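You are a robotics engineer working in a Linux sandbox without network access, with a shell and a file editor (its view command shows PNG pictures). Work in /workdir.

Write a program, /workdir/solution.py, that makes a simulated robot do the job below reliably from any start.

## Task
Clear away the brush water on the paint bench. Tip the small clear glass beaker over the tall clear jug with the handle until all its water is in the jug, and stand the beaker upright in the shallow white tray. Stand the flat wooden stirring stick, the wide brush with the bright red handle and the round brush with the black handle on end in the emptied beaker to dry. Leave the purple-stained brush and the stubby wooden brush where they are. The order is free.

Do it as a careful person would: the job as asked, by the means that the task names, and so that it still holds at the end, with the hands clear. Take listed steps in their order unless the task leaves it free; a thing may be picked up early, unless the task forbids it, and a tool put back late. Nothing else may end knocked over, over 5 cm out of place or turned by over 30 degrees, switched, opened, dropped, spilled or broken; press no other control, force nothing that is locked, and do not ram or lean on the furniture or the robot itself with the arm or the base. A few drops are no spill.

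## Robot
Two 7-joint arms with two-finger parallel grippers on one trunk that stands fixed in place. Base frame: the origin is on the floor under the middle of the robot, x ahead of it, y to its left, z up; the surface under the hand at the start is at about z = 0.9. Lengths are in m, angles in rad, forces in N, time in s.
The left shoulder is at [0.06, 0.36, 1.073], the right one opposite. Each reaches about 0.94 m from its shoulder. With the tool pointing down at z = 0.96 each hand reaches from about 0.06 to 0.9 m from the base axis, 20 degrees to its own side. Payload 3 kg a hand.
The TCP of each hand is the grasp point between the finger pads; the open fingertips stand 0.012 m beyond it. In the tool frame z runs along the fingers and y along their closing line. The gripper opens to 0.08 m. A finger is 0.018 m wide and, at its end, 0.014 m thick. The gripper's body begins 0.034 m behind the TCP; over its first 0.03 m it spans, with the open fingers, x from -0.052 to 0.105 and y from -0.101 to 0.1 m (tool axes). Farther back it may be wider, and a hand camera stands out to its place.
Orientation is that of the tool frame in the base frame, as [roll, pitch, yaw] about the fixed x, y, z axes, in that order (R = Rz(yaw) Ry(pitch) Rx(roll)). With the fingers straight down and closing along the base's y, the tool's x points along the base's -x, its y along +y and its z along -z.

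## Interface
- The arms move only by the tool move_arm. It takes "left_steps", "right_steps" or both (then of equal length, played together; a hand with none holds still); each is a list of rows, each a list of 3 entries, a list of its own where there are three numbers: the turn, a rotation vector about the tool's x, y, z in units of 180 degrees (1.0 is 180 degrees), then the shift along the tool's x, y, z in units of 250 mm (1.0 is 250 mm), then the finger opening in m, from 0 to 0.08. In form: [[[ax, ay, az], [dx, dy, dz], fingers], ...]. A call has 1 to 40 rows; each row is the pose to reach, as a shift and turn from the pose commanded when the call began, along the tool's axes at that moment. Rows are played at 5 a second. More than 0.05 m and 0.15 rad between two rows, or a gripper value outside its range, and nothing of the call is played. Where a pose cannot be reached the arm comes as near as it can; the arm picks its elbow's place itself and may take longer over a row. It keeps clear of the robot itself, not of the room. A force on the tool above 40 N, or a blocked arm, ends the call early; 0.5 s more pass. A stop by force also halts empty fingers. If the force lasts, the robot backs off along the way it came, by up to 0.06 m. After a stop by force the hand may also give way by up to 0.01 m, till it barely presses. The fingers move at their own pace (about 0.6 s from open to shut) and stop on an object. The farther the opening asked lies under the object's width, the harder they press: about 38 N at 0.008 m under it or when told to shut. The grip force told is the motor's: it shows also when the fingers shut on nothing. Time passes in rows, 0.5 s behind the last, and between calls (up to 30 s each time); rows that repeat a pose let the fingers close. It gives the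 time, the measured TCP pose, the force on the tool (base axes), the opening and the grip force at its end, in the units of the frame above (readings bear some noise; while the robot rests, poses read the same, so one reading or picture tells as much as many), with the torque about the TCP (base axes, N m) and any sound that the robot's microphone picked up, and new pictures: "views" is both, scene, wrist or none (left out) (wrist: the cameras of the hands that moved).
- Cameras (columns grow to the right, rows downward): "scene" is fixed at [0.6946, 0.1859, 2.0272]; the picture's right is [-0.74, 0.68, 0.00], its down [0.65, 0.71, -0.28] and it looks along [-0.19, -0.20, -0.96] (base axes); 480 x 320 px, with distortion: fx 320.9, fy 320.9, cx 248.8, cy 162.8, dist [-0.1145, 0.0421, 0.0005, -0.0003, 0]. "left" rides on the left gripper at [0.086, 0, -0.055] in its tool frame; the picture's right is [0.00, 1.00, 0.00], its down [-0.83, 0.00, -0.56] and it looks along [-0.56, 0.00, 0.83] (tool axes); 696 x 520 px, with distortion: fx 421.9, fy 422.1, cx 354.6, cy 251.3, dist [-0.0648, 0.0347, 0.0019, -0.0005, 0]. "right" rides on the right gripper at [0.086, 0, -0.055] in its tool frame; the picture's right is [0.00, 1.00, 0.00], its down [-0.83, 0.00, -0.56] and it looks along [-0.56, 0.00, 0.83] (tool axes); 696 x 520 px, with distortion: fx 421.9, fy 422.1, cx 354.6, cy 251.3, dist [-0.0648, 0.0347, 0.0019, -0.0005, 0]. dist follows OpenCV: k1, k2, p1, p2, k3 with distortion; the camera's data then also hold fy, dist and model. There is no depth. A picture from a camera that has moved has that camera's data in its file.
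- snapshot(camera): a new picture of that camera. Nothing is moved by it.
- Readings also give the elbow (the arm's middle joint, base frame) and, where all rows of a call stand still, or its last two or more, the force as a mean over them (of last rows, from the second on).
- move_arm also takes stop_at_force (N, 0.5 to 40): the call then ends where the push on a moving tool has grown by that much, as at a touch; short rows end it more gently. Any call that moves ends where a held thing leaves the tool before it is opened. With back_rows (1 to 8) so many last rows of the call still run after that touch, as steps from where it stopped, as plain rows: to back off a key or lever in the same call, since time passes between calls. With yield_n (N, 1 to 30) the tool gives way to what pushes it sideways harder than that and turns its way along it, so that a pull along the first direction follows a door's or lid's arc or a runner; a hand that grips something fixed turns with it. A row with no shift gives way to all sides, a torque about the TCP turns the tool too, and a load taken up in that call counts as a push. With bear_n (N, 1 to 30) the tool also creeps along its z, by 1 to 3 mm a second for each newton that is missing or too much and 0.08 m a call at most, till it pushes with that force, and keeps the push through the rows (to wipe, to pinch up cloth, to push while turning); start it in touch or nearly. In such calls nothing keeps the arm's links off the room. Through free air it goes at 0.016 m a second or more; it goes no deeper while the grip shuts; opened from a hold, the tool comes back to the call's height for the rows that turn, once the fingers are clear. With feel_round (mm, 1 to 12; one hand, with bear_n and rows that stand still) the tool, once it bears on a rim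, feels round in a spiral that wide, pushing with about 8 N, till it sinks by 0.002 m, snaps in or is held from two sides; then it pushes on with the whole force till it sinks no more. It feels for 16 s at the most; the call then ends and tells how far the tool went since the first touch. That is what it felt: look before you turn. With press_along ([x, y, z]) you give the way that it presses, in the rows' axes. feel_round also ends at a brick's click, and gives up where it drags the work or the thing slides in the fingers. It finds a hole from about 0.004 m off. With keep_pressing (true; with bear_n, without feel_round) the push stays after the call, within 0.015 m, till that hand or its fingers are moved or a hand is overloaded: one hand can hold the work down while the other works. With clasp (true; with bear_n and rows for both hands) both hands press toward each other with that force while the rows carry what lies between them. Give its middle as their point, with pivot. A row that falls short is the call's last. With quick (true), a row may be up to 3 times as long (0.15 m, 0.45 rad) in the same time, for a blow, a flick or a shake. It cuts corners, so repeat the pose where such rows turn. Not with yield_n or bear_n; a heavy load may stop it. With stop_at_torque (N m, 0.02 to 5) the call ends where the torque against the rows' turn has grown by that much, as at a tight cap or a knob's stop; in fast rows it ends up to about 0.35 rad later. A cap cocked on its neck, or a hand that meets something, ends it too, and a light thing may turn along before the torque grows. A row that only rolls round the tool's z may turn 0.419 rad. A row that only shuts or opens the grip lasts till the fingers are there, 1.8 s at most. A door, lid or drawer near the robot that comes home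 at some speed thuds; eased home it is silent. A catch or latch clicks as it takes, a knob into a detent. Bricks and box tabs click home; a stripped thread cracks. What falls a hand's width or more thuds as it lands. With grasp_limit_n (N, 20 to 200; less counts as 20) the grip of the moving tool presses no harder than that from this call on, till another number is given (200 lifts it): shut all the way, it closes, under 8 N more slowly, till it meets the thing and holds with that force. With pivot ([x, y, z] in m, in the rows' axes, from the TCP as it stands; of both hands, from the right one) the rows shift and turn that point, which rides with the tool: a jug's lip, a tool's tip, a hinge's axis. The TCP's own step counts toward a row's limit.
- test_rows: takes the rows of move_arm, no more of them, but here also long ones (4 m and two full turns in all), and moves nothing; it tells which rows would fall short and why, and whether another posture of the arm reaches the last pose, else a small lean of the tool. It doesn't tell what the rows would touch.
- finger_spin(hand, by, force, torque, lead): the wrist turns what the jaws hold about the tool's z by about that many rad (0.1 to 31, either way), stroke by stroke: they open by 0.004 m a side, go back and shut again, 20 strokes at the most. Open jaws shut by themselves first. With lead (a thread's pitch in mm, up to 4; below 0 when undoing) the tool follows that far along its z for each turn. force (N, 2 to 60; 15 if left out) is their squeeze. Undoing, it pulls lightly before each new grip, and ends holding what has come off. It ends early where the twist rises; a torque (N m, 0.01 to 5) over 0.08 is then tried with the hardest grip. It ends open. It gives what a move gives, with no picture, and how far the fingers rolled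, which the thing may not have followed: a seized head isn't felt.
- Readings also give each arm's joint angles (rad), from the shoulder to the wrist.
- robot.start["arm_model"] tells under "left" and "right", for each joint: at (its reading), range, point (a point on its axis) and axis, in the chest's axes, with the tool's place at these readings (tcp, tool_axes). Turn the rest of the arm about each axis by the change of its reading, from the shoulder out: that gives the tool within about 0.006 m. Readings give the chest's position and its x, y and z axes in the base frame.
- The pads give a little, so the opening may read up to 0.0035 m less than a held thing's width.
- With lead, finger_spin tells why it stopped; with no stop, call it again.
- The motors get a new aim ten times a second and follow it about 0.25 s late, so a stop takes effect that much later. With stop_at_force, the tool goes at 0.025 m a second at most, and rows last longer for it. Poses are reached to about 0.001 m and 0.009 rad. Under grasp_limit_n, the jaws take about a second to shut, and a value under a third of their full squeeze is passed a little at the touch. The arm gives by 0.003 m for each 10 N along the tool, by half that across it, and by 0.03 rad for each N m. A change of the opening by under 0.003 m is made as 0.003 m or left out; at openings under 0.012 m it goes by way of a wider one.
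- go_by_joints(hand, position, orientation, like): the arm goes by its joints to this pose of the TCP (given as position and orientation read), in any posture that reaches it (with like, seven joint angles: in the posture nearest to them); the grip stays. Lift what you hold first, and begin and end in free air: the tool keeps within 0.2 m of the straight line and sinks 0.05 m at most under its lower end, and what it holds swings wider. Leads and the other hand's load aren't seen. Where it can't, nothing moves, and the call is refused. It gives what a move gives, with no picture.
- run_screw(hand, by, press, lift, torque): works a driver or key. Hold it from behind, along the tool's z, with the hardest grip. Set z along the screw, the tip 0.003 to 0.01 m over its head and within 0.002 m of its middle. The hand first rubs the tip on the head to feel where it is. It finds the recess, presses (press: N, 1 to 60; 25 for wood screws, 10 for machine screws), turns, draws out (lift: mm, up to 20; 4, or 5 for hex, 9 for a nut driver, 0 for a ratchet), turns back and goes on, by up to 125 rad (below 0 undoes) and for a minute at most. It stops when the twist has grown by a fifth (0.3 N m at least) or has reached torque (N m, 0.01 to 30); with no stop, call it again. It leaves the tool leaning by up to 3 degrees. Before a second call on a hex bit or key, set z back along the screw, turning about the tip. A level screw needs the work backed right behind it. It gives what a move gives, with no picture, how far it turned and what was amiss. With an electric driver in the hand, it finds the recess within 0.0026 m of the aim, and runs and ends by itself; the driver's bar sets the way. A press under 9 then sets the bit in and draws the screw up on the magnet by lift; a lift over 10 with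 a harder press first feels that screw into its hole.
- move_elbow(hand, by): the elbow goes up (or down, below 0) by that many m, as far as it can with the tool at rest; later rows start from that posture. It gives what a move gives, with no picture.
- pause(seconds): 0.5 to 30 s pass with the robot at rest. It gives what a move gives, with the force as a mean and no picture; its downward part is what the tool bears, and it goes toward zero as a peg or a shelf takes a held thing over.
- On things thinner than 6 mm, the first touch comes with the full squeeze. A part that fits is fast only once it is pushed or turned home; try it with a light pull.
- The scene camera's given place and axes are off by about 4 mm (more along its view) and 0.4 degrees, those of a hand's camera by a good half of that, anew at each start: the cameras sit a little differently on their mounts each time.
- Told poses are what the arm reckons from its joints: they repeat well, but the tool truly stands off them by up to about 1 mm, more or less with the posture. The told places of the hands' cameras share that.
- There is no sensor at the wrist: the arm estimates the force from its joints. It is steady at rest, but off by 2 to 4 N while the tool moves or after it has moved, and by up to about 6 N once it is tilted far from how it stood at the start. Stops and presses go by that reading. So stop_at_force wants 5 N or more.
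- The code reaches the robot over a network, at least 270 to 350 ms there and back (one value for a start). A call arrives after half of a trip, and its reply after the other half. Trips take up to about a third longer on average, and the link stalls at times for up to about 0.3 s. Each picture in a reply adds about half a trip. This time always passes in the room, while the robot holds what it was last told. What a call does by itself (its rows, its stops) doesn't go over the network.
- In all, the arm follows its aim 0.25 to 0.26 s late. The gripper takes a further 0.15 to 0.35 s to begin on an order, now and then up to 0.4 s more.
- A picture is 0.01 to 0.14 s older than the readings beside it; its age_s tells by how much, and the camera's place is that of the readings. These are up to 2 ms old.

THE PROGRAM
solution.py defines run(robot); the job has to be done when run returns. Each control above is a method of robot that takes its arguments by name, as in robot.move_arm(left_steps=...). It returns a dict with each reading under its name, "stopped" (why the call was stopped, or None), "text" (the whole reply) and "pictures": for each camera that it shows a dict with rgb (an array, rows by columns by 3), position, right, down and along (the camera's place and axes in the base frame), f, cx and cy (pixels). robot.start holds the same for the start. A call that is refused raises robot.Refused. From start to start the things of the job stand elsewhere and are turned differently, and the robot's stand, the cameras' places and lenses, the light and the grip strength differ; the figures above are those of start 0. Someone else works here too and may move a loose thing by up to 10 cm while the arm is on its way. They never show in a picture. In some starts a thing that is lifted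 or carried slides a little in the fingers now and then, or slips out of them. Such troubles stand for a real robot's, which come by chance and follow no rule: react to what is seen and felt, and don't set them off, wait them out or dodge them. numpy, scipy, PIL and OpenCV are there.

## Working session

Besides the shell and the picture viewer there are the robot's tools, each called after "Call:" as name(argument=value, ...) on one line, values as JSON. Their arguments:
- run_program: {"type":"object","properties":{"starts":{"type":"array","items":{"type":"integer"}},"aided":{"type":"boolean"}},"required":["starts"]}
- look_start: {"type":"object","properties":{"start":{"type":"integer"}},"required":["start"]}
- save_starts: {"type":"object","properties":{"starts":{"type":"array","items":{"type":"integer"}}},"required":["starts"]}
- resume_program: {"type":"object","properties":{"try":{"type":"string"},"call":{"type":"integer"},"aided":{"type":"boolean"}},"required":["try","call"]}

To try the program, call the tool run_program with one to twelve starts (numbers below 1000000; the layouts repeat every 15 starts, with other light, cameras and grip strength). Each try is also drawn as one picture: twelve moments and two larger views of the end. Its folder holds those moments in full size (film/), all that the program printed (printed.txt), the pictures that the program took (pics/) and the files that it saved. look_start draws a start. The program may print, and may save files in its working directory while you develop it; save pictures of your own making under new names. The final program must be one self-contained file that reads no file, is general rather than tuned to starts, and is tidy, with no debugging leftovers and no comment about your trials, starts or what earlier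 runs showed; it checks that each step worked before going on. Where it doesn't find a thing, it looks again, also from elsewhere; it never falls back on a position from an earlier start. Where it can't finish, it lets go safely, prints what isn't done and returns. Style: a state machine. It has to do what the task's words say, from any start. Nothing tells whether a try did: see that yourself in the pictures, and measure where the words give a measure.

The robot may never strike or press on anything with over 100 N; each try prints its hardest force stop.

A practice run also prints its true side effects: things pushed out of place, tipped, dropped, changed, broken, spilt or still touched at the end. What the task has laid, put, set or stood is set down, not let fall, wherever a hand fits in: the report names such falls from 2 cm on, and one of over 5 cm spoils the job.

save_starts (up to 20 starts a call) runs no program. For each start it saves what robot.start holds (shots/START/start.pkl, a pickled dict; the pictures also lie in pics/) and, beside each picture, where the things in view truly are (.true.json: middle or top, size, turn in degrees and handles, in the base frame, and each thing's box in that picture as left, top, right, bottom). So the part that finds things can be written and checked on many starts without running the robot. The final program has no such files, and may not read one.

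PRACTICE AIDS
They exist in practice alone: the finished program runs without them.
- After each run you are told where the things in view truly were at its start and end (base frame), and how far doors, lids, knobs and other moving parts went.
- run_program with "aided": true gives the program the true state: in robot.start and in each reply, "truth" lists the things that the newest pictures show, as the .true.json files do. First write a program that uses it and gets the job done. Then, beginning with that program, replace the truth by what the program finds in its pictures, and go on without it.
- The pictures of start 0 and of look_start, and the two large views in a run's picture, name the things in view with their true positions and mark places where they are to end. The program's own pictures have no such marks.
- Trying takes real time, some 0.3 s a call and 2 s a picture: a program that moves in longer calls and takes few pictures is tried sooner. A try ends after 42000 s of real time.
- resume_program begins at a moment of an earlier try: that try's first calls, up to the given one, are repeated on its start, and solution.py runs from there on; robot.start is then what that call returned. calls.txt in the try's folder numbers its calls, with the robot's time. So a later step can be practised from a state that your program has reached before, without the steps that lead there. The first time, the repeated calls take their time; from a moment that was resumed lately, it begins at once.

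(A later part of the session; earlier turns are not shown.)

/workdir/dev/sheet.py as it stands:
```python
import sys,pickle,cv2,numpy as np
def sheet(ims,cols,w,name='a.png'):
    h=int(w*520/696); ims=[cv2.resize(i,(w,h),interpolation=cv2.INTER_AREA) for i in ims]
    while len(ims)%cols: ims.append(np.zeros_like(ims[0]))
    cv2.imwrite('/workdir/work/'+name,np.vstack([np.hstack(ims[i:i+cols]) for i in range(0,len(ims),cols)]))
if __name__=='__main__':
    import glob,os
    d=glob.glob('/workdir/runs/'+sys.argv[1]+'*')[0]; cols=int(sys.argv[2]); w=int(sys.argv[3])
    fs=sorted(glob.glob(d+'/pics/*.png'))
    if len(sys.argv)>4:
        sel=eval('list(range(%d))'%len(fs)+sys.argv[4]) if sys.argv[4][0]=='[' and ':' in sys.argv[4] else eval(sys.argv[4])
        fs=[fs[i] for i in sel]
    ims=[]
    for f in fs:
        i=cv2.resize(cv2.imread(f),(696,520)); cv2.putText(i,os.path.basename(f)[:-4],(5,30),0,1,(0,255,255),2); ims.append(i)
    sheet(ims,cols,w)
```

```bash
cd /workdir; cut -c1-220 runs/008_start0/log.txt
```

```text
   0.0 SURVEY None
  27.6   seek jug [0, 1, 2] 0.50 at 0.739,-0.109,0.970 err [-3.1  3.6  0. ] T yaw 90.0 tilt 0
  27.6   seek tray [0, 1, 2] 1.17 at 0.567,0.252,0.904 err [-3.5  1.   1. ] T yaw -177.0 tilt None
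  27.6   seek beaker [0, 1, 2] 0.88 at 0.701,-0.271,0.945 tilt 0 err [-3.6 -0.6  0. ] T yaw 8.0 tilt 0
  27.6   seek stick [0, 1, 2] 0.66 at 0.560,-0.003,0.902 az 139 rise 0 err [-3.   1.5  0.5] T yaw 139.0 tilt 0
  27.6   seek wide [0, 1, 2] 0.84 at 0.578,-0.117,0.907 az 166 rise 0 err [-2.1  0.9  0. ] T yaw 166.0 tilt 0
  27.6   seek round [0, 1, 2] 0.87 at 0.505,-0.332,0.907 az 76 rise 0 err [-2.8 -0.5  0. ] T yaw 77.0 tilt 0
  27.6 TAKE_BEAKER beaker
  43.0   move right cost 4.7 az 15 grip [  2.  -37.1  73.8] dq 0.04
  43.0   refit beaker [10] 0.74 at 0.701,-0.271,0.945 tilt 0 err [-4.  -1.4  0. ] T yaw 8.0 tilt 0
  45.7   refit beaker [11] 0.59 at 0.701,-0.271,0.945 tilt 0 err [-3.6 -1.4  0. ] T yaw 8.0 tilt 0
  45.7   seek beaker [11] 0.59 at 0.701,-0.271,0.945 tilt 0 err [-3.7 -1.1  0. ] T yaw 8.0 tilt 0
  49.2   feel right False [ 0.3  0.1 -0.2] [-0.5, 1.3, 0.8]
  51.3   shut right 0.0048 38.5
  53.9 POUR beaker
  60.5   move right cost 2.7 az -60 grip [  2.  -37.1  73.8] dq 0.02
  67.6   held beaker [12, 13] 0.20 at 0.715,-0.068,1.114 tilt 0 err [ 1.5 -2.4 12.2] T yaw -67.0 tilt 1 change [13.7  0.3] | nominal  [-1.1  4.   0.3] 
  67.6   refit jug [13] 0.53 at 0.746,-0.104,0.970 err [4.  8.5 0. ] T yaw 90.0 tilt 0
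  71.7   refit jug [14] 0.57 at 0.746,-0.104,0.970 err [4.4 8.5 0. ] T yaw 90.0 tilt 0
  86.2   held beaker [15, 16] 0.22 at 0.726,-0.069,1.121 tilt 112 err [0.2 3.6 2.8] T yaw 136.0 tilt 116 change [6.9 3.4] | nominal  [ 2.3 -0.8  3.6] 
  94.7 PLACE_BEAKER beaker
 105.0   move right cost 0.8 az -15 grip [  2.  -37.1  73.8] dq 0.01
 108.8   held beaker [17, 18] 0.43 at 0.567,0.251,0.993 tilt 0 err [-2.1  1.4 -0.4] T yaw -21.0 tilt 1 change [2.1 0.3] | nominal  [-3.7  1.7  0.6] 
 108.8   refit tray [18] 0.86 at 0.570,0.256,0.904 err [-0.5  5.   1. ] T yaw -177.0 tilt None
 108.8   seek tray [18] 0.86 at 0.570,0.256,0.904 err [-0.5  5.   1. ] T yaw -177.0 tilt None
 112.8   feel right False [ 0.6  0.4 -0.1] [-0.6, -0.1, -0.5]
 115.9    STOP move_arm stopped in row 11 (right hand): the force on the tool changed by as much as was asked; the commanded pose now lies on the row's line, as far along as 
 115.9   feel right True [0.2 0.2 7.2] [-0.5, 0.3, -0.9]
 120.8    TRUTH moved beaker [569. 250. 993.] -> [572. 255. 949.] -22.0 0
 120.8   refit beaker [19] 0.68 at 0.572,0.261,0.949 tilt 0 err [0.1 5.5 0. ] T yaw -22.0 tilt 0
 120.8 TAKE_ROD stick
 137.0   move left cost 1.0 az 139 grip [146.    0.   10.5] dq 0.03
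 137.0   refit stick [20] 0.45 at 0.562,-0.003,0.902 az 139 rise 0 err [-1.   2.3  0.5] T yaw 139.0 tilt 0
 137.0   standing stick [20] 0.00 at 0.652,0.261,0.904 az 0 rise 0 err [ 89.1 265.5   2. ] T yaw 139.0 tilt 0
 137.0   seek stick [20] 0.45 at 0.562,-0.003,0.902 az 139 rise 0 err [-0.9  2.2  0.5] T yaw 139.0 tilt 0
 140.0   refit stick [21] 0.00 at 0.562,-0.003,0.902 az 139 rise 0 err [-1.   2.3  0.5] T yaw 139.0 tilt 0
 140.0   standing stick [21] 0.00 at 0.652,0.261,0.904 az 0 rise 0 err [ 89.1 265.5   2. ] T yaw 139.0 tilt 0
 140.0   seek stick [21] None
 140.0 !!! TROUBLE the stick is not where it was
 140.0 RECOVER stick
 142.8 SURVEY stick
 172.3   seek jug [22, 23, 24] 0.58 at 0.738,-0.109,0.970 err [-4.3  4.   0. ] T yaw 91.0 tilt 0
 172.3   seek tray [22, 23, 24] 1.18 at 0.566,0.252,0.904 err [-4.   0.5  1. ] T yaw -177.0 tilt None
 172.3   seek beaker [22, 23, 24] 0.46 at 1.036,-0.649,0.945 tilt 0 err [ 464.2 -904.    -4. ] T yaw -22.0 tilt 0
 172.3   standing stick [22, 23, 24] 0.00 at 1.027,-0.661,0.976 az -160 rise 62 err [ 463.7 -656.2   74.5] T yaw 139.0 tilt 0
 172.3   seek stick [22, 23, 24] 0.69 at 0.560,-0.003,0.902 az 139 rise 0 err [-3.2  1.5  0.5] T yaw 139.0 tilt 0
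 172.3   standing wide [22, 23, 24] 0.21 at 1.021,-0.609,0.997 az 127 rise 68 err [ 440.7 -490.8   89.9] T yaw 166.0 tilt 0
 172.3   seek wide [22, 23, 24] 0.88 at 0.578,-0.117,0.907 az 166 rise 0 err [-2.4  1.   0. ] T yaw 166.0 tilt 0
 172.3   standing round [22, 23, 24] 0.21 at 0.999,-0.658,0.999 az 156 rise 60 err [ 491.5 -326.7   91.6] T yaw 77.0 tilt 0
 172.3   seek round [22, 23, 24] 0.86 at 0.506,-0.331,0.907 az 76 rise 0 err [-2.3  0.5  0. ] T yaw 77.0 tilt 0
 172.3 TAKE_BEAKER beaker
 172.3 !!! TROUBLE there is no clear way to take the beaker
 172.3 RECOVER beaker
 172.3 TAKE_BEAKER beaker
 172.3 !!! TROUBLE there is no clear way to take the beaker
 172.3 RECOVER beaker
 172.3 TAKE_BEAKER beaker
 172.3 !!! TROUBLE there is no clear way to take the beaker
 172.3 RECOVER beaker
 172.3 TAKE_BEAKER beaker
 172.3 !!! TROUBLE there is no clear way to take the beaker
 172.3 RECOVER beaker
 172.3 TAKE_BEAKER beaker
 172.3 !!! TROUBLE there is no clear way to take the beaker
 172.3 RECOVER beaker
 172.3 FINISH beaker
 184.9 END ['the beaker does not stand in the tray', 'the stirring stick does not stand in the beaker', 'the wide red brush does not stand in the beaker', 'the round black brush does not stand in the beaker'] real 2209s
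```

View /workdir/runs/008_start0/film.png

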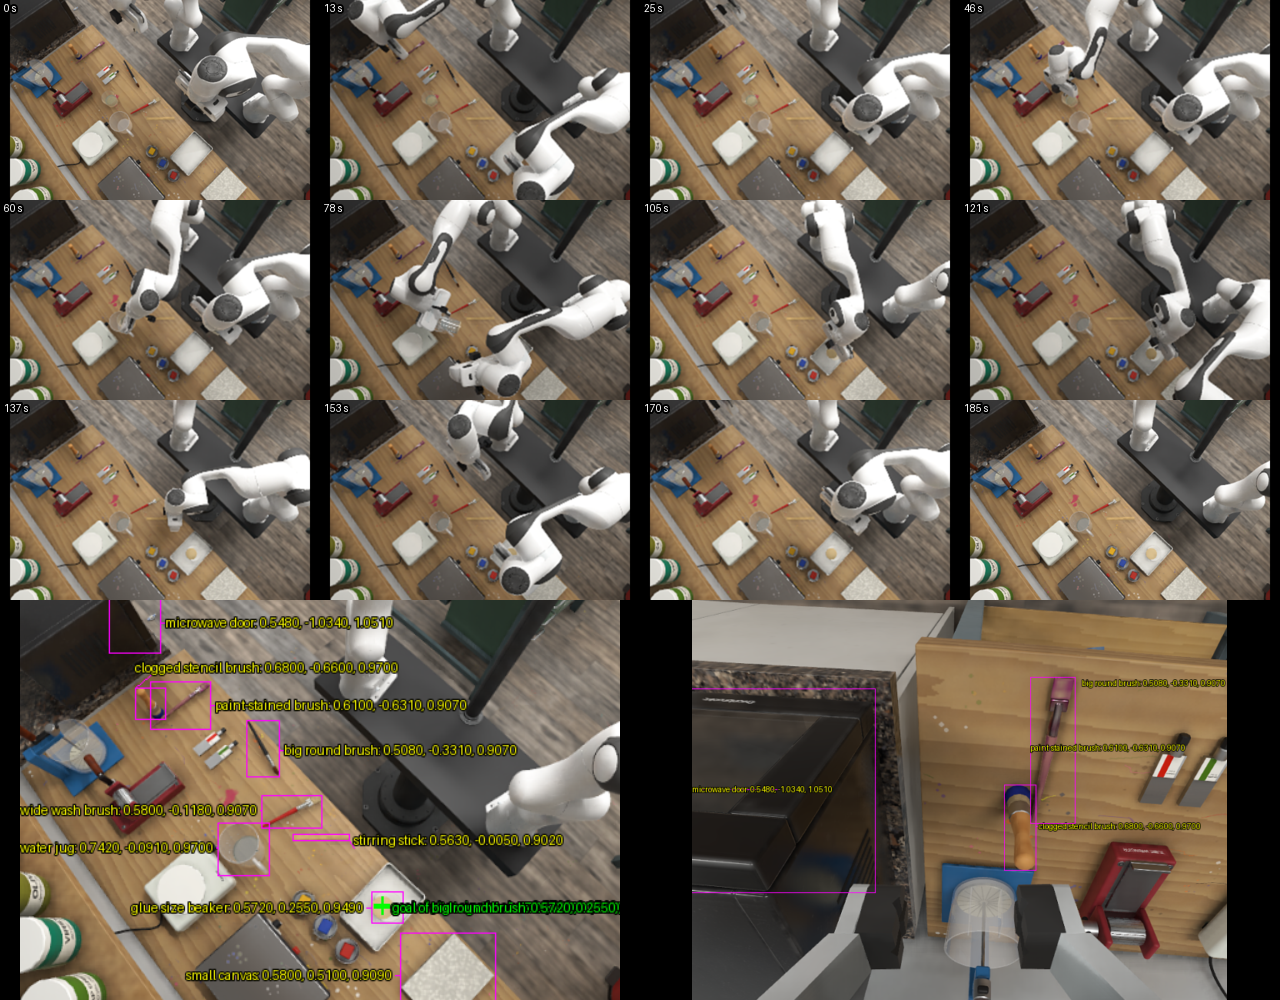

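```bash
cd /workdir/runs; ls -l --time-style=+%T 008_start0/pics/*.png | awk '{n=split($7,a,"/"); printf "%s %s; ", a[n],$6}'; echo; ls -l --time-style=+%T 008_start0 003_start0 004_start0 005_start15 | cut -c25-; echo; ls -l --time-style=+%T 003_start0/pics/*.png 004_start0/pics/*.png 005_start15/pics/*.png| awk '{n=split($7,a,"/"); printf "%s %s; ", a[n],$6}'; nproc; uptime
```

```text
000_left.png 00:00:00; 000_right.png 00:00:00; 000_scene.png 00:00:00; 002_left.png 00:00:00; 005_left.png 00:00:00; 007_right.png 00:00:00; 009_right.png 00:00:00; 012_right.png 00:00:00; 014_right.png 00:00:00; 017_left.png 00:00:00; 019_left.png 00:00:00; 022_left.png 00:00:00; 024_right.png 00:00:00; 028_right.png 00:00:00; 031_right.png 00:00:00; 041_right.png 00:00:00; 042_left.png 00:00:00; 044_left.png 00:00:00; 050_right.png 00:00:00; 051_left.png 00:00:00; 058_right.png 00:00:00; 059_left.png 00:00:00; 066_left.png 00:00:00; 073_left.png 00:00:00; 076_left.png 00:00:00; 080_left.png 00:00:00; 082_left.png 00:00:00; 084_right.png 00:00:00; 087_right.png 00:00:00; 089_right.png 00:00:00; 092_right.png 00:00:00; 094_left.png 00:00:00; 096_left.png 00:00:00; 098_left.png 00:00:00; 101_right.png 00:00:00; 


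      670 00:00:00 calls.txt
     4096 03:41:51 film
  1802008 00:00:00 film.png
     4096 03:41:23 pics
 18515647 03:41:23 pics.pkl
     6693 03:41:21 printed.txt
     5554 03:33:43 solution.py



     2063 00:00:00 calls.txt
     4096 04:05:35 film
  1854746 00:00:00 film.png
     4096 04:05:09 pics
 29405966 04:05:18 pics.pkl
    22390 04:05:18 printed.txt
     5534 03:45:09 solution.py



     109 00:00:00 calls.txt
    4096 04:08:38 film
 1339032 00:00:00 film.png
    4096 04:08:19 pics
    1034 04:08:29 printed.txt
    3888 04:07:50 solution.py
   10143 04:08:20 truth.pkl



    1704 00:00:00 calls.txt
    4096 08:36:53 film
 1831391 00:00:00 film.png
    5148 08:34:10 log.txt
    4096 08:30:48 pics
     508 08:34:10 printed.txt
   87621 07:57:20 solution.py
  202356 08:34:10 views.pkl

000_left.png 00:00:00; 000_right.png 00:00:00; 000_scene.png 00:00:00; 004_right.png 00:00:00; 006_right.png 00:00:00; 009_right.png 00:00:00; 011_right.png 00:00:00; 012_left.png 00:00:00; 019_left.png 00:00:00; 021_left.png 00:00:00; 022_right.png 00:00:00; 023_right.png 00:00:00; 025_left.png 00:00:00; 026_right.png 00:00:00; 029_left.png 00:00:00; 030_right.png 00:00:00; 033_right.png 00:00:00; 038_right.png 00:00:00; 041_right.png 00:00:00; 042_left.png 00:00:00; 046_left.png 00:00:00; 055_left.png 00:00:00; 059_left.png 00:00:00; 061_left.png 00:00:00; 066_right.png 00:00:00; 068_right.png 00:00:00; 071_right.png 00:00:00; 073_right.png 00:00:00; 075_right.png 00:00:00; 076_left.png 00:00:00; 083_left.png 00:00:00; 087_left.png 00:00:00; 089_left.png 00:00:00; 094_right.png 00:00:00; 096_right.png 00:00:00; 099_right.png 00:00:00; 101_right.png 00:00:00; 103_right.png 00:00:00; 104_left.png 00:00:00; 110_right.png 00:00:00; 114_right.png 00:00:00; 116_right.png 00:00:00; 121_left.png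 00:00:00; 123_left.png 00:00:00; 126_left.png 00:00:00; 128_left.png 00:00:00; 130_left.png 00:00:00; 131_right.png 00:00:00; 000_left.png 00:00:00; 000_right.png 00:00:00; 000_scene.png 00:00:00; 001_left.png 00:00:00; 001_right.png 00:00:00; 002_left.png 00:00:00; 002_right.png 00:00:00; 004_left.png 00:00:00; 004_right.png 00:00:00; 005_left.png 00:00:00; 005_right.png 00:00:00; 007_left.png 00:00:00; 007_right.png 00:00:00; 2
 08:56:07 up  5:35,  0 users,  load average: 0.08, 0.04, 0.00
```

```bash
cd /workdir/runs; cat 008_start0/calls.txt | tr '\n' ';' | cut -c1-2200
```

```text
1 2.6 s go_by_joints;2 2.9 s snapshot;3 5.7 s go_by_joints;4 6.1 s snapshot;5 7.9 s go_by_joints;6 8.3 s snapshot;7 10.2 s go_by_joints;8 10.6 s snapshot;9 13.2 s go_by_joints;10 13.6 s snapshot;11 16.4 s go_by_joints;12 16.8 s snapshot;13 18.6 s go_by_joints;14 19.0 s snapshot;15 21.5 s go_by_joints;16 21.8 s snapshot;17 24.6 s go_by_joints;18 25.0 s snapshot;19 27.6 s go_by_joints;20 28.0 s snapshot;21 40.4 s move_arm;22 43.0 s go_by_joints;23 43.4 s snapshot;24 45.7 s move_arm;25 46.1 s snapshot;26 49.2 s move_arm;27 51.3 s move_arm;28 53.9 s move_arm;29 60.5 s move_arm;30 64.9 s go_by_joints;31 67.6 s go_by_joints;32 67.9 s snapshot;33 68.5 s snapshot;34 71.7 s move_arm;35 72.1 s snapshot;36 77.6 s move_arm;37 82.8 s move_arm;38 86.2 s pause;39 86.6 s snapshot;40 87.2 s snapshot;41 94.7 s move_arm;42 98.4 s go_by_joints;43 105.0 s move_arm;44 108.8 s go_by_joints;45 109.1 s snapshot;46 109.7 s snapshot;47 112.8 s move_arm;48 115.9 s move_arm;49 118.0 s move_arm;50 120.8 s move_arm;51 121.2 s snapshot;52 126.9 s move_arm;53 130.2 s go_by_joints;54 133.0 s go_by_joints;55 135.0 s go_by_joints;56 137.0 s go_by_joints;57 137.4 s snapshot;58 140.0 s move_arm;59 140.3 s snapshot;60 142.8 s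 move_arm;61 145.0 s go_by_joints;62 145.3 s snapshot;63 148.2 s go_by_joints;64 148.6 s snapshot;65 152.3 s go_by_joints;66 152.7 s snapshot;67 154.7 s go_by_joints;68 155.1 s snapshot;69 157.7 s go_by_joints;70 158.0 s snapshot;71 160.9 s go_by_joints;72 161.3 s snapshot;73 163.1 s go_by_joints;74 163.5 s snapshot;75 165.9 s go_by_joints;76 166.3 s snapshot;77 169.3 s go_by_joints;78 169.7 s snapshot;79 172.3 s go_by_joints;80 172.7 s snapshot;81 182.0 s go_by_joints;82 184.9 s go_by_joints;
```

```bash
cd /workdir/runs; for d in 006_* 007_*; do echo -n "$d $(stat -c %y $d/solution.py | cut -c12-19) $(stat -c %y $d/truth.pkl | cut -c12-19); "; done; echo; ls -l --time-style=+%T 008_start0/pics/*.json | awk '{n=split($7,a,"/"); printf "%s %s; ", a[n],$6}' | cut -c1-300; echo; stat -c '%n %z' 008_start0/pics/*.png | awk '{n=split($1,a,"/"); printf "%s %s; ", a[n],substr($3,1,8)}'; echo;  stat -c '%n %z' 004_start0/pics/*.png | awk '{n=split($1,a,"/"); printf "%s %s; ", a[n],substr($3,1,8)}'; ps aux --sort=-%cpu | head -5 | cut -c1-200
```

```text
006_start16 04:10:20 04:10:50; 006_start17 04:09:27 04:10:00; 006_start18 04:09:29 04:10:04; 006_start19 04:09:29 04:10:06; 006_start20 04:09:29 04:10:03; 006_start21 04:11:00 04:11:31; 006_start22 04:10:19 04:10:50; 006_start23 04:10:21 04:10:55; 006_start24 04:10:19 04:10:52; 006_start25 04:11:04 04:11:33; 006_start26 04:09:29 04:10:05; 006_start27 04:10:19 04:10:53; 007_start28 04:12:17 04:12:44; 007_start29 04:12:17 04:12:45; 
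000_left.json 00:00:00; 000_right.json 00:00:00; 000_scene.json 00:00:00; 002_left.json 00:00:00; 005_left.json 00:00:00; 007_right.json 00:00:00; 009_right.json 00:00:00; 012_right.json 00:00:00; 014_right.json 00:00:00; 017_left.json 00:00:00; 019_left.json 00:00:00; 022_left.json 00:00:00; 024_ri

000_left.png 07:57:20; 000_right.png 07:57:20; 000_scene.png 07:57:20; 002_left.png 07:57:27; 005_left.png 07:57:33; 007_right.png 07:57:37; 009_right.png 07:57:42; 012_right.png 07:57:47; 014_right.png 07:57:53; 017_left.png 07:57:58; 019_left.png 07:58:02; 022_left.png 07:58:08; 024_right.png 07:58:13; 028_right.png 07:58:48; 031_right.png 07:58:54; 041_right.png 07:59:54; 042_left.png 07:59:56; 044_left.png 08:00:07; 050_right.png 08:05:12; 051_left.png 08:05:27; 058_right.png 08:12:18; 059_left.png 08:12:30; 066_left.png 08:15:58; 073_left.png 08:21:00; 076_left.png 08:21:49; 080_left.png 08:23:13; 082_left.png 08:24:06; 084_right.png 08:25:12; 087_right.png 08:25:55; 089_right.png 08:26:42; 092_right.png 08:27:34; 094_left.png 08:28:11; 096_left.png 08:28:57; 098_left.png 08:29:54; 101_right.png 08:30:48; 
055_left.png 04:00:52; 059_left.png 04:01:01; 061_left.png 04:01:06; 066_right.png 04:01:19; 068_right.png 04:01:24; 071_right.png 04:01:34; 073_right.png 04:01:40; 075_right.png 04:01:46; 076_left.png 04:01:47; 083_left.png 04:02:13; 087_left.png 04:02:21; 089_left.png 04:02:24; 094_right.png 04:02:38; 096_right.png 04:02:50; 099_right.png 04:03:01; 101_right.png 04:03:06; 103_right.png 04:03:12; 104_left.png 04:03:13; 110_right.png 04:03:33; 114_right.png 04:03:45; 116_right.png 04:03:50; 121_left.png 04:04:31; 123_left.png 04:04:40; 126_left.png 04:04:54; 128_left.png 04:05:00; 130_left.png 04:05:07; 131_right.png 04:05:09; USER       PID %CPU %MEM    VSZ   RSS TTY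      STAT START   TIME COMMAND
agent     2802  4.5  0.0   5828  3124 ?        S    08:56   0:00 bash /dev/fd/3
root         1  0.2  0.3  65112 12904 ?        S<Ll 03:20   0:55 /process_api --firecracker-init --addr 0.0.0.0:2024 --max-ws-buffer-size 32768 --block-local-connections --log-vsock-port 5002 --contro
root      2757  0.1  0.0      0     0 ?        I    08:55   0:00 [kdamond.0]
```

```bash
cd /workdir/dev; python3 sheet.py 008_start0 4 500 '[13:25]'
```

```text
(no output)
```

View /workdir/work/a.png

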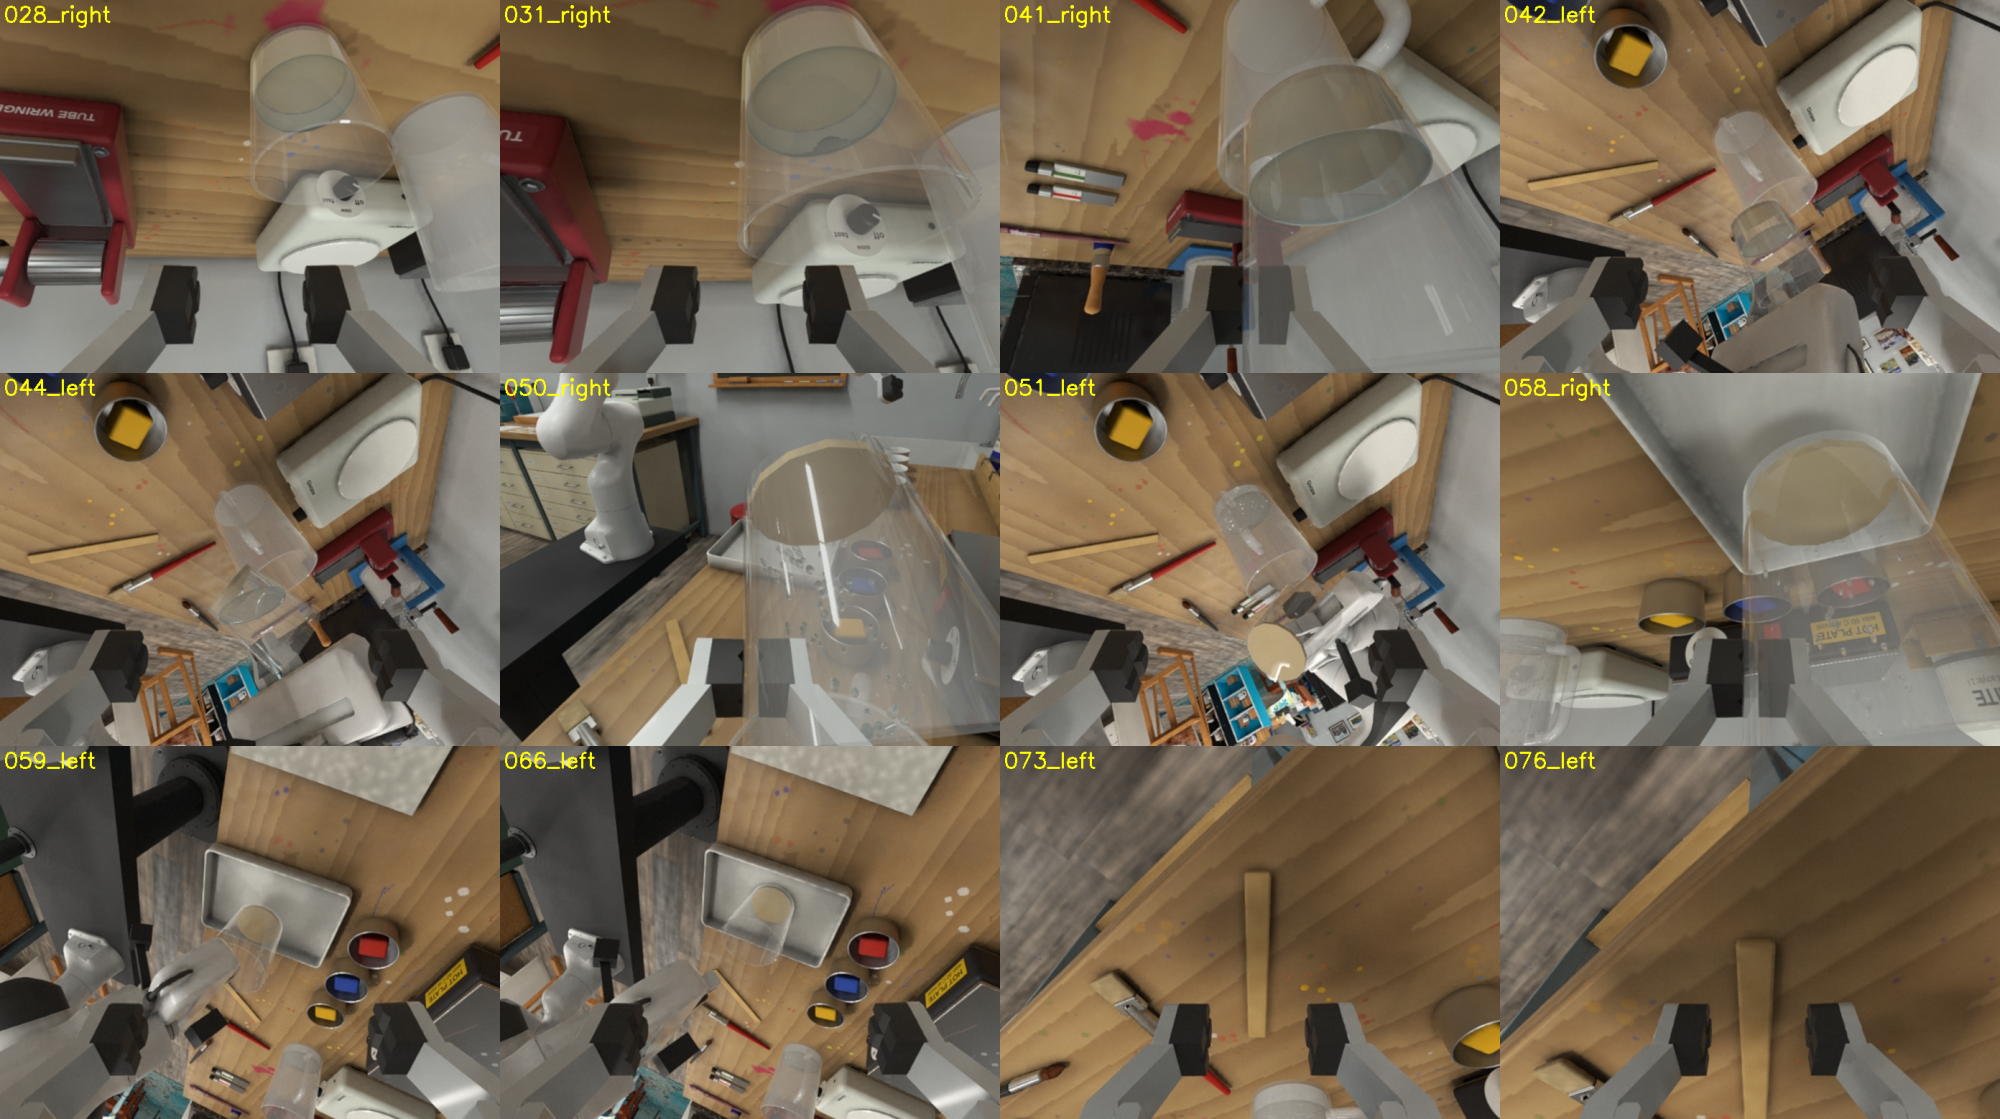

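```bash
cd /workdir/dev; wc -l p*.py debug.py; cat p0_head.py p1_view.py
```

```text
  154 p0_head.py
   96 p1_view.py
  371 p2_find.py
  114 p3_bench.py
  186 p4_arm.py
  350 p5_plan.py
  396 p6_job.py
   69 debug.py
 1736 total
"""Clear away the brush water.

A state machine for a two-armed robot. It surveys the bench with the hand
cameras, pinches the beaker by its wall, empties it into the jug, stands it in
the tray and then stands the stick and the two brushes in it, bristles up.
Every thing is looked at again just before it is approached, every path is
checked against a model of the bench and of both arms, and every step is
checked by eye or by touch before the next one begins.
"""
import itertools
from collections import Counter, namedtuple
from enum import Enum, auto

import cv2
import numpy as np
from scipy import ndimage
from scipy.spatial import cKDTree
from scipy.spatial.transform import Rotation

TABLE = 0.9
UP = np.array([0.0, 0.0, 1.0])
HANDS = ("right", "left")
OTHER = {"right": "left", "left": "right"}
AREA = ((0.38, 1.04), (-0.82, 0.62))    # x and y range in which things are sought
SHOULDERS = {"right": np.array([0.06, -0.36, 1.073]), "left": np.array([0.06, 0.36, 1.073])}
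WIDE_OPEN, AJAR = 0.08, 0.034           # finger openings

Vessel = namedtuple("Vessel", "foot rim height tint")
BEAKER = Vessel(foot=0.033, rim=0.0405, height=0.09, tint=0.14)
JUG = Vessel(foot=0.045, rim=0.052, height=0.14, tint=0.2)
BEAKER_WALL, BEAKER_FLOOR = 0.0025, 0.004
TRAY = (0.2, 0.14, 0.025)               # length, width, height
TRAY_FLOOR = 0.004
DISC_RADIUS, DISC_HEIGHT = 0.029, 0.006  # the tan layer in the beaker's bottom
HANDLE_REACH = 0.087                    # from the jug's axis to the bar of its handle


class Trouble(Exception):
    """A step did not go as planned."""


# ---------------------------------------------------------------- geometry

def unit(v):
    v = np.asarray(v, float)
    return v / (np.linalg.norm(v, axis=-1, keepdims=True) + 1e-12)


def heading(angle):
    """Level unit vector(s) at this angle from the base's x axis."""
    angle = np.asarray(angle, float)
    return np.stack([np.cos(angle), np.sin(angle), 0 * angle], -1)


def azimuth(v):
    return np.arctan2(v[..., 1], v[..., 0])


def wrap(angle):
    return (angle + np.pi) % (2 * np.pi) - np.pi


def turn(vector):
    """Rotation matrices of rotation vectors, of any leading shape."""
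    vector = np.asarray(vector, float)
    flat = Rotation.from_rotvec(vector.reshape(-1, 3)).as_matrix()
    return flat.reshape(vector.shape[:-1] + (3, 3))


def turn_vector(matrix):
    flat = Rotation.from_matrix(matrix.reshape(-1, 3, 3)).as_rotvec()
    return flat.reshape(matrix.shape[:-2] + (3,))


def axes_from(z, x):
    """Frame(s) with this z axis and the x axis nearest to x."""
    z, x = np.broadcast_arrays(unit(z), np.asarray(x, float))
    y = unit(np.cross(z, x))
    return np.stack([np.cross(y, z), y, z], -1)


def pose(axes, place):
    """4x4 pose(s)."""
    axes, place = np.asarray(axes, float), np.asarray(place, float)
    result = np.zeros(np.broadcast_shapes(axes.shape[:-2], place.shape[:-1]) + (4, 4))
    result[..., :3, :3], result[..., :3, 3], result[..., 3, 3] = axes, place, 1
    return result


def upright(places, angles=0.0):
    """Pose(s) of things that stand at these places with these headings."""
    return pose(turn(UP * np.asarray(angles)[..., None]), places)


def shifted(poses, by):
    return pose(poses[..., :3, :3], poses[..., :3, 3] + by)


def apply(poses, points):
    """Points (m, 3) carried by pose(s) (..., 4, 4): (..., m, 3)."""
    return points @ np.swapaxes(poses[..., :3, :3], -1, -2) + poses[..., None, :3, 3]


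def gap(a, b):
    """Distance and angle between poses."""
    angle = turn_vector(np.swapaxes(a[..., :3, :3], -1, -2) @ b[..., :3, :3])
    return np.linalg.norm(a[..., :3, 3] - b[..., :3, 3], axis=-1), np.linalg.norm(angle, axis=-1)


def level_distance(a, b):
    return np.linalg.norm((a - b)[..., :2], axis=-1)


def resample(poses, step, swing):
    """The path after its first pose, in steps of at most this length and angle."""
    parts = []
    for a, b in zip(poses, poses[1:]):
        distance, angle = gap(a, b)
        count = max(int(np.ceil(max(distance / step, angle / swing))), 1)
        shares = np.arange(1, count + 1)[:, None] / count
        twist = turn_vector(a[:3, :3].T @ b[:3, :3])
        parts.append(pose(a[:3, :3] @ turn(shares * twist), a[:3, 3] + shares * (b - a)[:3, 3]))
    return np.concatenate(parts)


def combinations(*values):
    """Every choice of one from each list, as one array per list."""
    return [grid.ravel() for grid in np.meshgrid(*values, indexing="ij")]


def box_corners(low, high):
    return np.array(list(itertools.product(*zip(low, high))))


def finger_boxes(opening):
    """Tips and stems of both fingers, as (low, high) corners in the tool frame."""
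    boxes = []
    for side in (1, -1):
        for half, thick, back, front in ((0.009, 0.015, -0.01, 0.012), (0.011, 0.026, -0.034, -0.01)):
            ys = sorted((side * opening / 2, side * (opening / 2 + thick)))
            boxes.append(((-half, ys[0], back), (half, ys[1], front)))
    return boxes


def hand_boxes(opening):
    """The fingers, the gripper's body, the box on its back, the camera and the last link."""
    return finger_boxes(opening) + [
        ((-0.024, -0.103, -0.06), (0.024, 0.103, -0.034)),
        ((-0.032, -0.103, -0.1), (0.032, 0.103, -0.06)),
        ((-0.055, -0.018, -0.08), (0.0, 0.018, -0.04)),
        ((0.0, -0.021, -0.087), (0.112, 0.021, -0.038)),
        ((-0.08, -0.05, -0.16), (0.08, 0.05, -0.1))]


# ---------------------------------------------------------------- pictures

LIGHT, PALE, RED, SEEN = range(4)


class View:
    """A hand camera's picture, with its colours told relative to the bench's wood.

    The channels are logarithmic: LIGHT is brightness, PALE is blue over red
    (0 on wood, about 0.55 on anything grey) and RED is red over green. SEEN is
    0 outside the picture and behind the solids given, which are the robot's parts.
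    """

    def __init__(self, picture, solids, wood=None):
        self.eye = np.array(picture["position"], float)
        axes = np.array([picture[name] for name in ("right", "down", "along")], float).T
        self.axes = Rotation.from_matrix(axes).as_matrix()
        self.focal = np.array([picture["f"], picture.get("fy", picture["f"])])
        self.centre = np.array([picture["cx"], picture["cy"]])
        self.distortion = picture.get("dist", np.zeros(5))
        smooth = cv2.GaussianBlur(np.asarray(picture["rgb"], np.float32), (0, 0), 0.9)
        r, g, b = np.moveaxis(np.log(smooth + 8), -1, 0)
        seen = np.ones(r.shape, np.uint8)
        for corners in solids:
            if ((corners - self.eye) @ self.axes[:, 2]).min() > 0.01:
                cv2.fillConvexPoly(seen, cv2.convexHull(self.project(corners).astype(np.int32)), 0)
        self.image = np.dstack([(r + g + b) / 3, b - r, r - g, seen]).astype(np.float32)
        self.wood = self._wood_colour(wood)
        self.image[..., :SEEN] -= self.wood

    def _wood_colour(self, guess):
        colours = self.sample(Grid(((0.55, 0.95), AREA[1]), 0.005).points(TABLE))
        colours = colours[colours[..., SEEN] > 0.99, :SEEN]
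        wood = np.median(colours, 0) if guess is None else guess
        for _ in range(3):
            alike = colours[(np.abs(colours - wood) < (0.5, 0.12, 0.07)).all(1)]
            if len(alike) > 150:
                wood = np.median(alike, 0)
        return wood

    def project(self, points):
        """Pixel coordinates; far outside the picture for what the lens can't see."""
        local = ((points - self.eye) @ self.axes).astype(np.float32)
        depth = np.maximum(local[..., 2], 1e-3)
        x, y = np.clip(local[..., 0] / depth, -2, 2), np.clip(local[..., 1] / depth, -2, 2)
        k1, k2, p1, p2, k3 = map(float, self.distortion)
        r2 = x * x + y * y
        radial = 1 + r2 * (k1 + r2 * (k2 + r2 * k3))
        radial = np.maximum(radial, 0.7)
        bent = np.stack([x * radial + 2 * p1 * x * y + p2 * (r2 + 2 * x * x),
                         y * radial + 2 * p2 * x * y + p1 * (r2 + 2 * y * y)], -1)
        return (bent * self.focal + self.centre).astype(np.float32)

    def sample(self, points, image=None):
        """The channels at the pixels that show these points (..., 3)."""
        image = self.image if image is None else image
        pixels = self.project(points).reshape(-1, 2)
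        padded = np.pad(pixels, ((0, -len(pixels) % 256), (0, 0))).reshape(-1, 256, 2)
        values = cv2.remap(image, padded, None, cv2.INTER_LINEAR)
        return values.reshape(-1, image.shape[2])[:len(pixels)].reshape(points.shape[:-1] + (-1,))

    def across(self, points, tangents, outward, pixels):
        """Steps of so many pixels across an outline, pointing out of the thing."""
        rays = points - self.eye
        normals = unit(np.cross(tangents, rays))
        normals *= np.where((normals * outward).sum(-1, keepdims=True) < 0, -1, 1)
        return normals * np.linalg.norm(rays, axis=-1, keepdims=True) * pixels / self.focal[0]


class Grid:
    """Square cells over a part of the bench; rows run along x and columns along y."""

    def __init__(self, area, cell):
        self.cell = cell
        self.xs, self.ys = (np.arange(low, high, cell) for low, high in area)
        self.shape = (len(self.xs), len(self.ys))

    def points(self, z):
        return np.stack(np.broadcast_arrays(self.xs[:, None], self.ys[None, :], z), -1)

    def index(self, points):
        """Row and column of the cells nearest to the points."""
        return tuple(np.clip(np.rint((points[..., i] - marks[0]) / self.cell).astype(int), 0, len(marks) - 1)
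                     for i, marks in enumerate((self.xs, self.ys)))

    def offsets(self, reach):
        """The x and y of the cells of a filter kernel."""
        steps = np.arange(-round(reach / self.cell), round(reach / self.cell) + 1) * self.cell
        return np.meshgrid(steps, steps, indexing="ij")

    def peaks(self, scores, count, apart):
        """(row, column) of the best local maxima."""
        tops = np.argwhere(scores == ndimage.maximum_filter(scores, int(2 * apart / self.cell) | 1))
        return [tuple(top) for top in tops[np.argsort(-scores[tuple(tops.T)])[:count]]]
```

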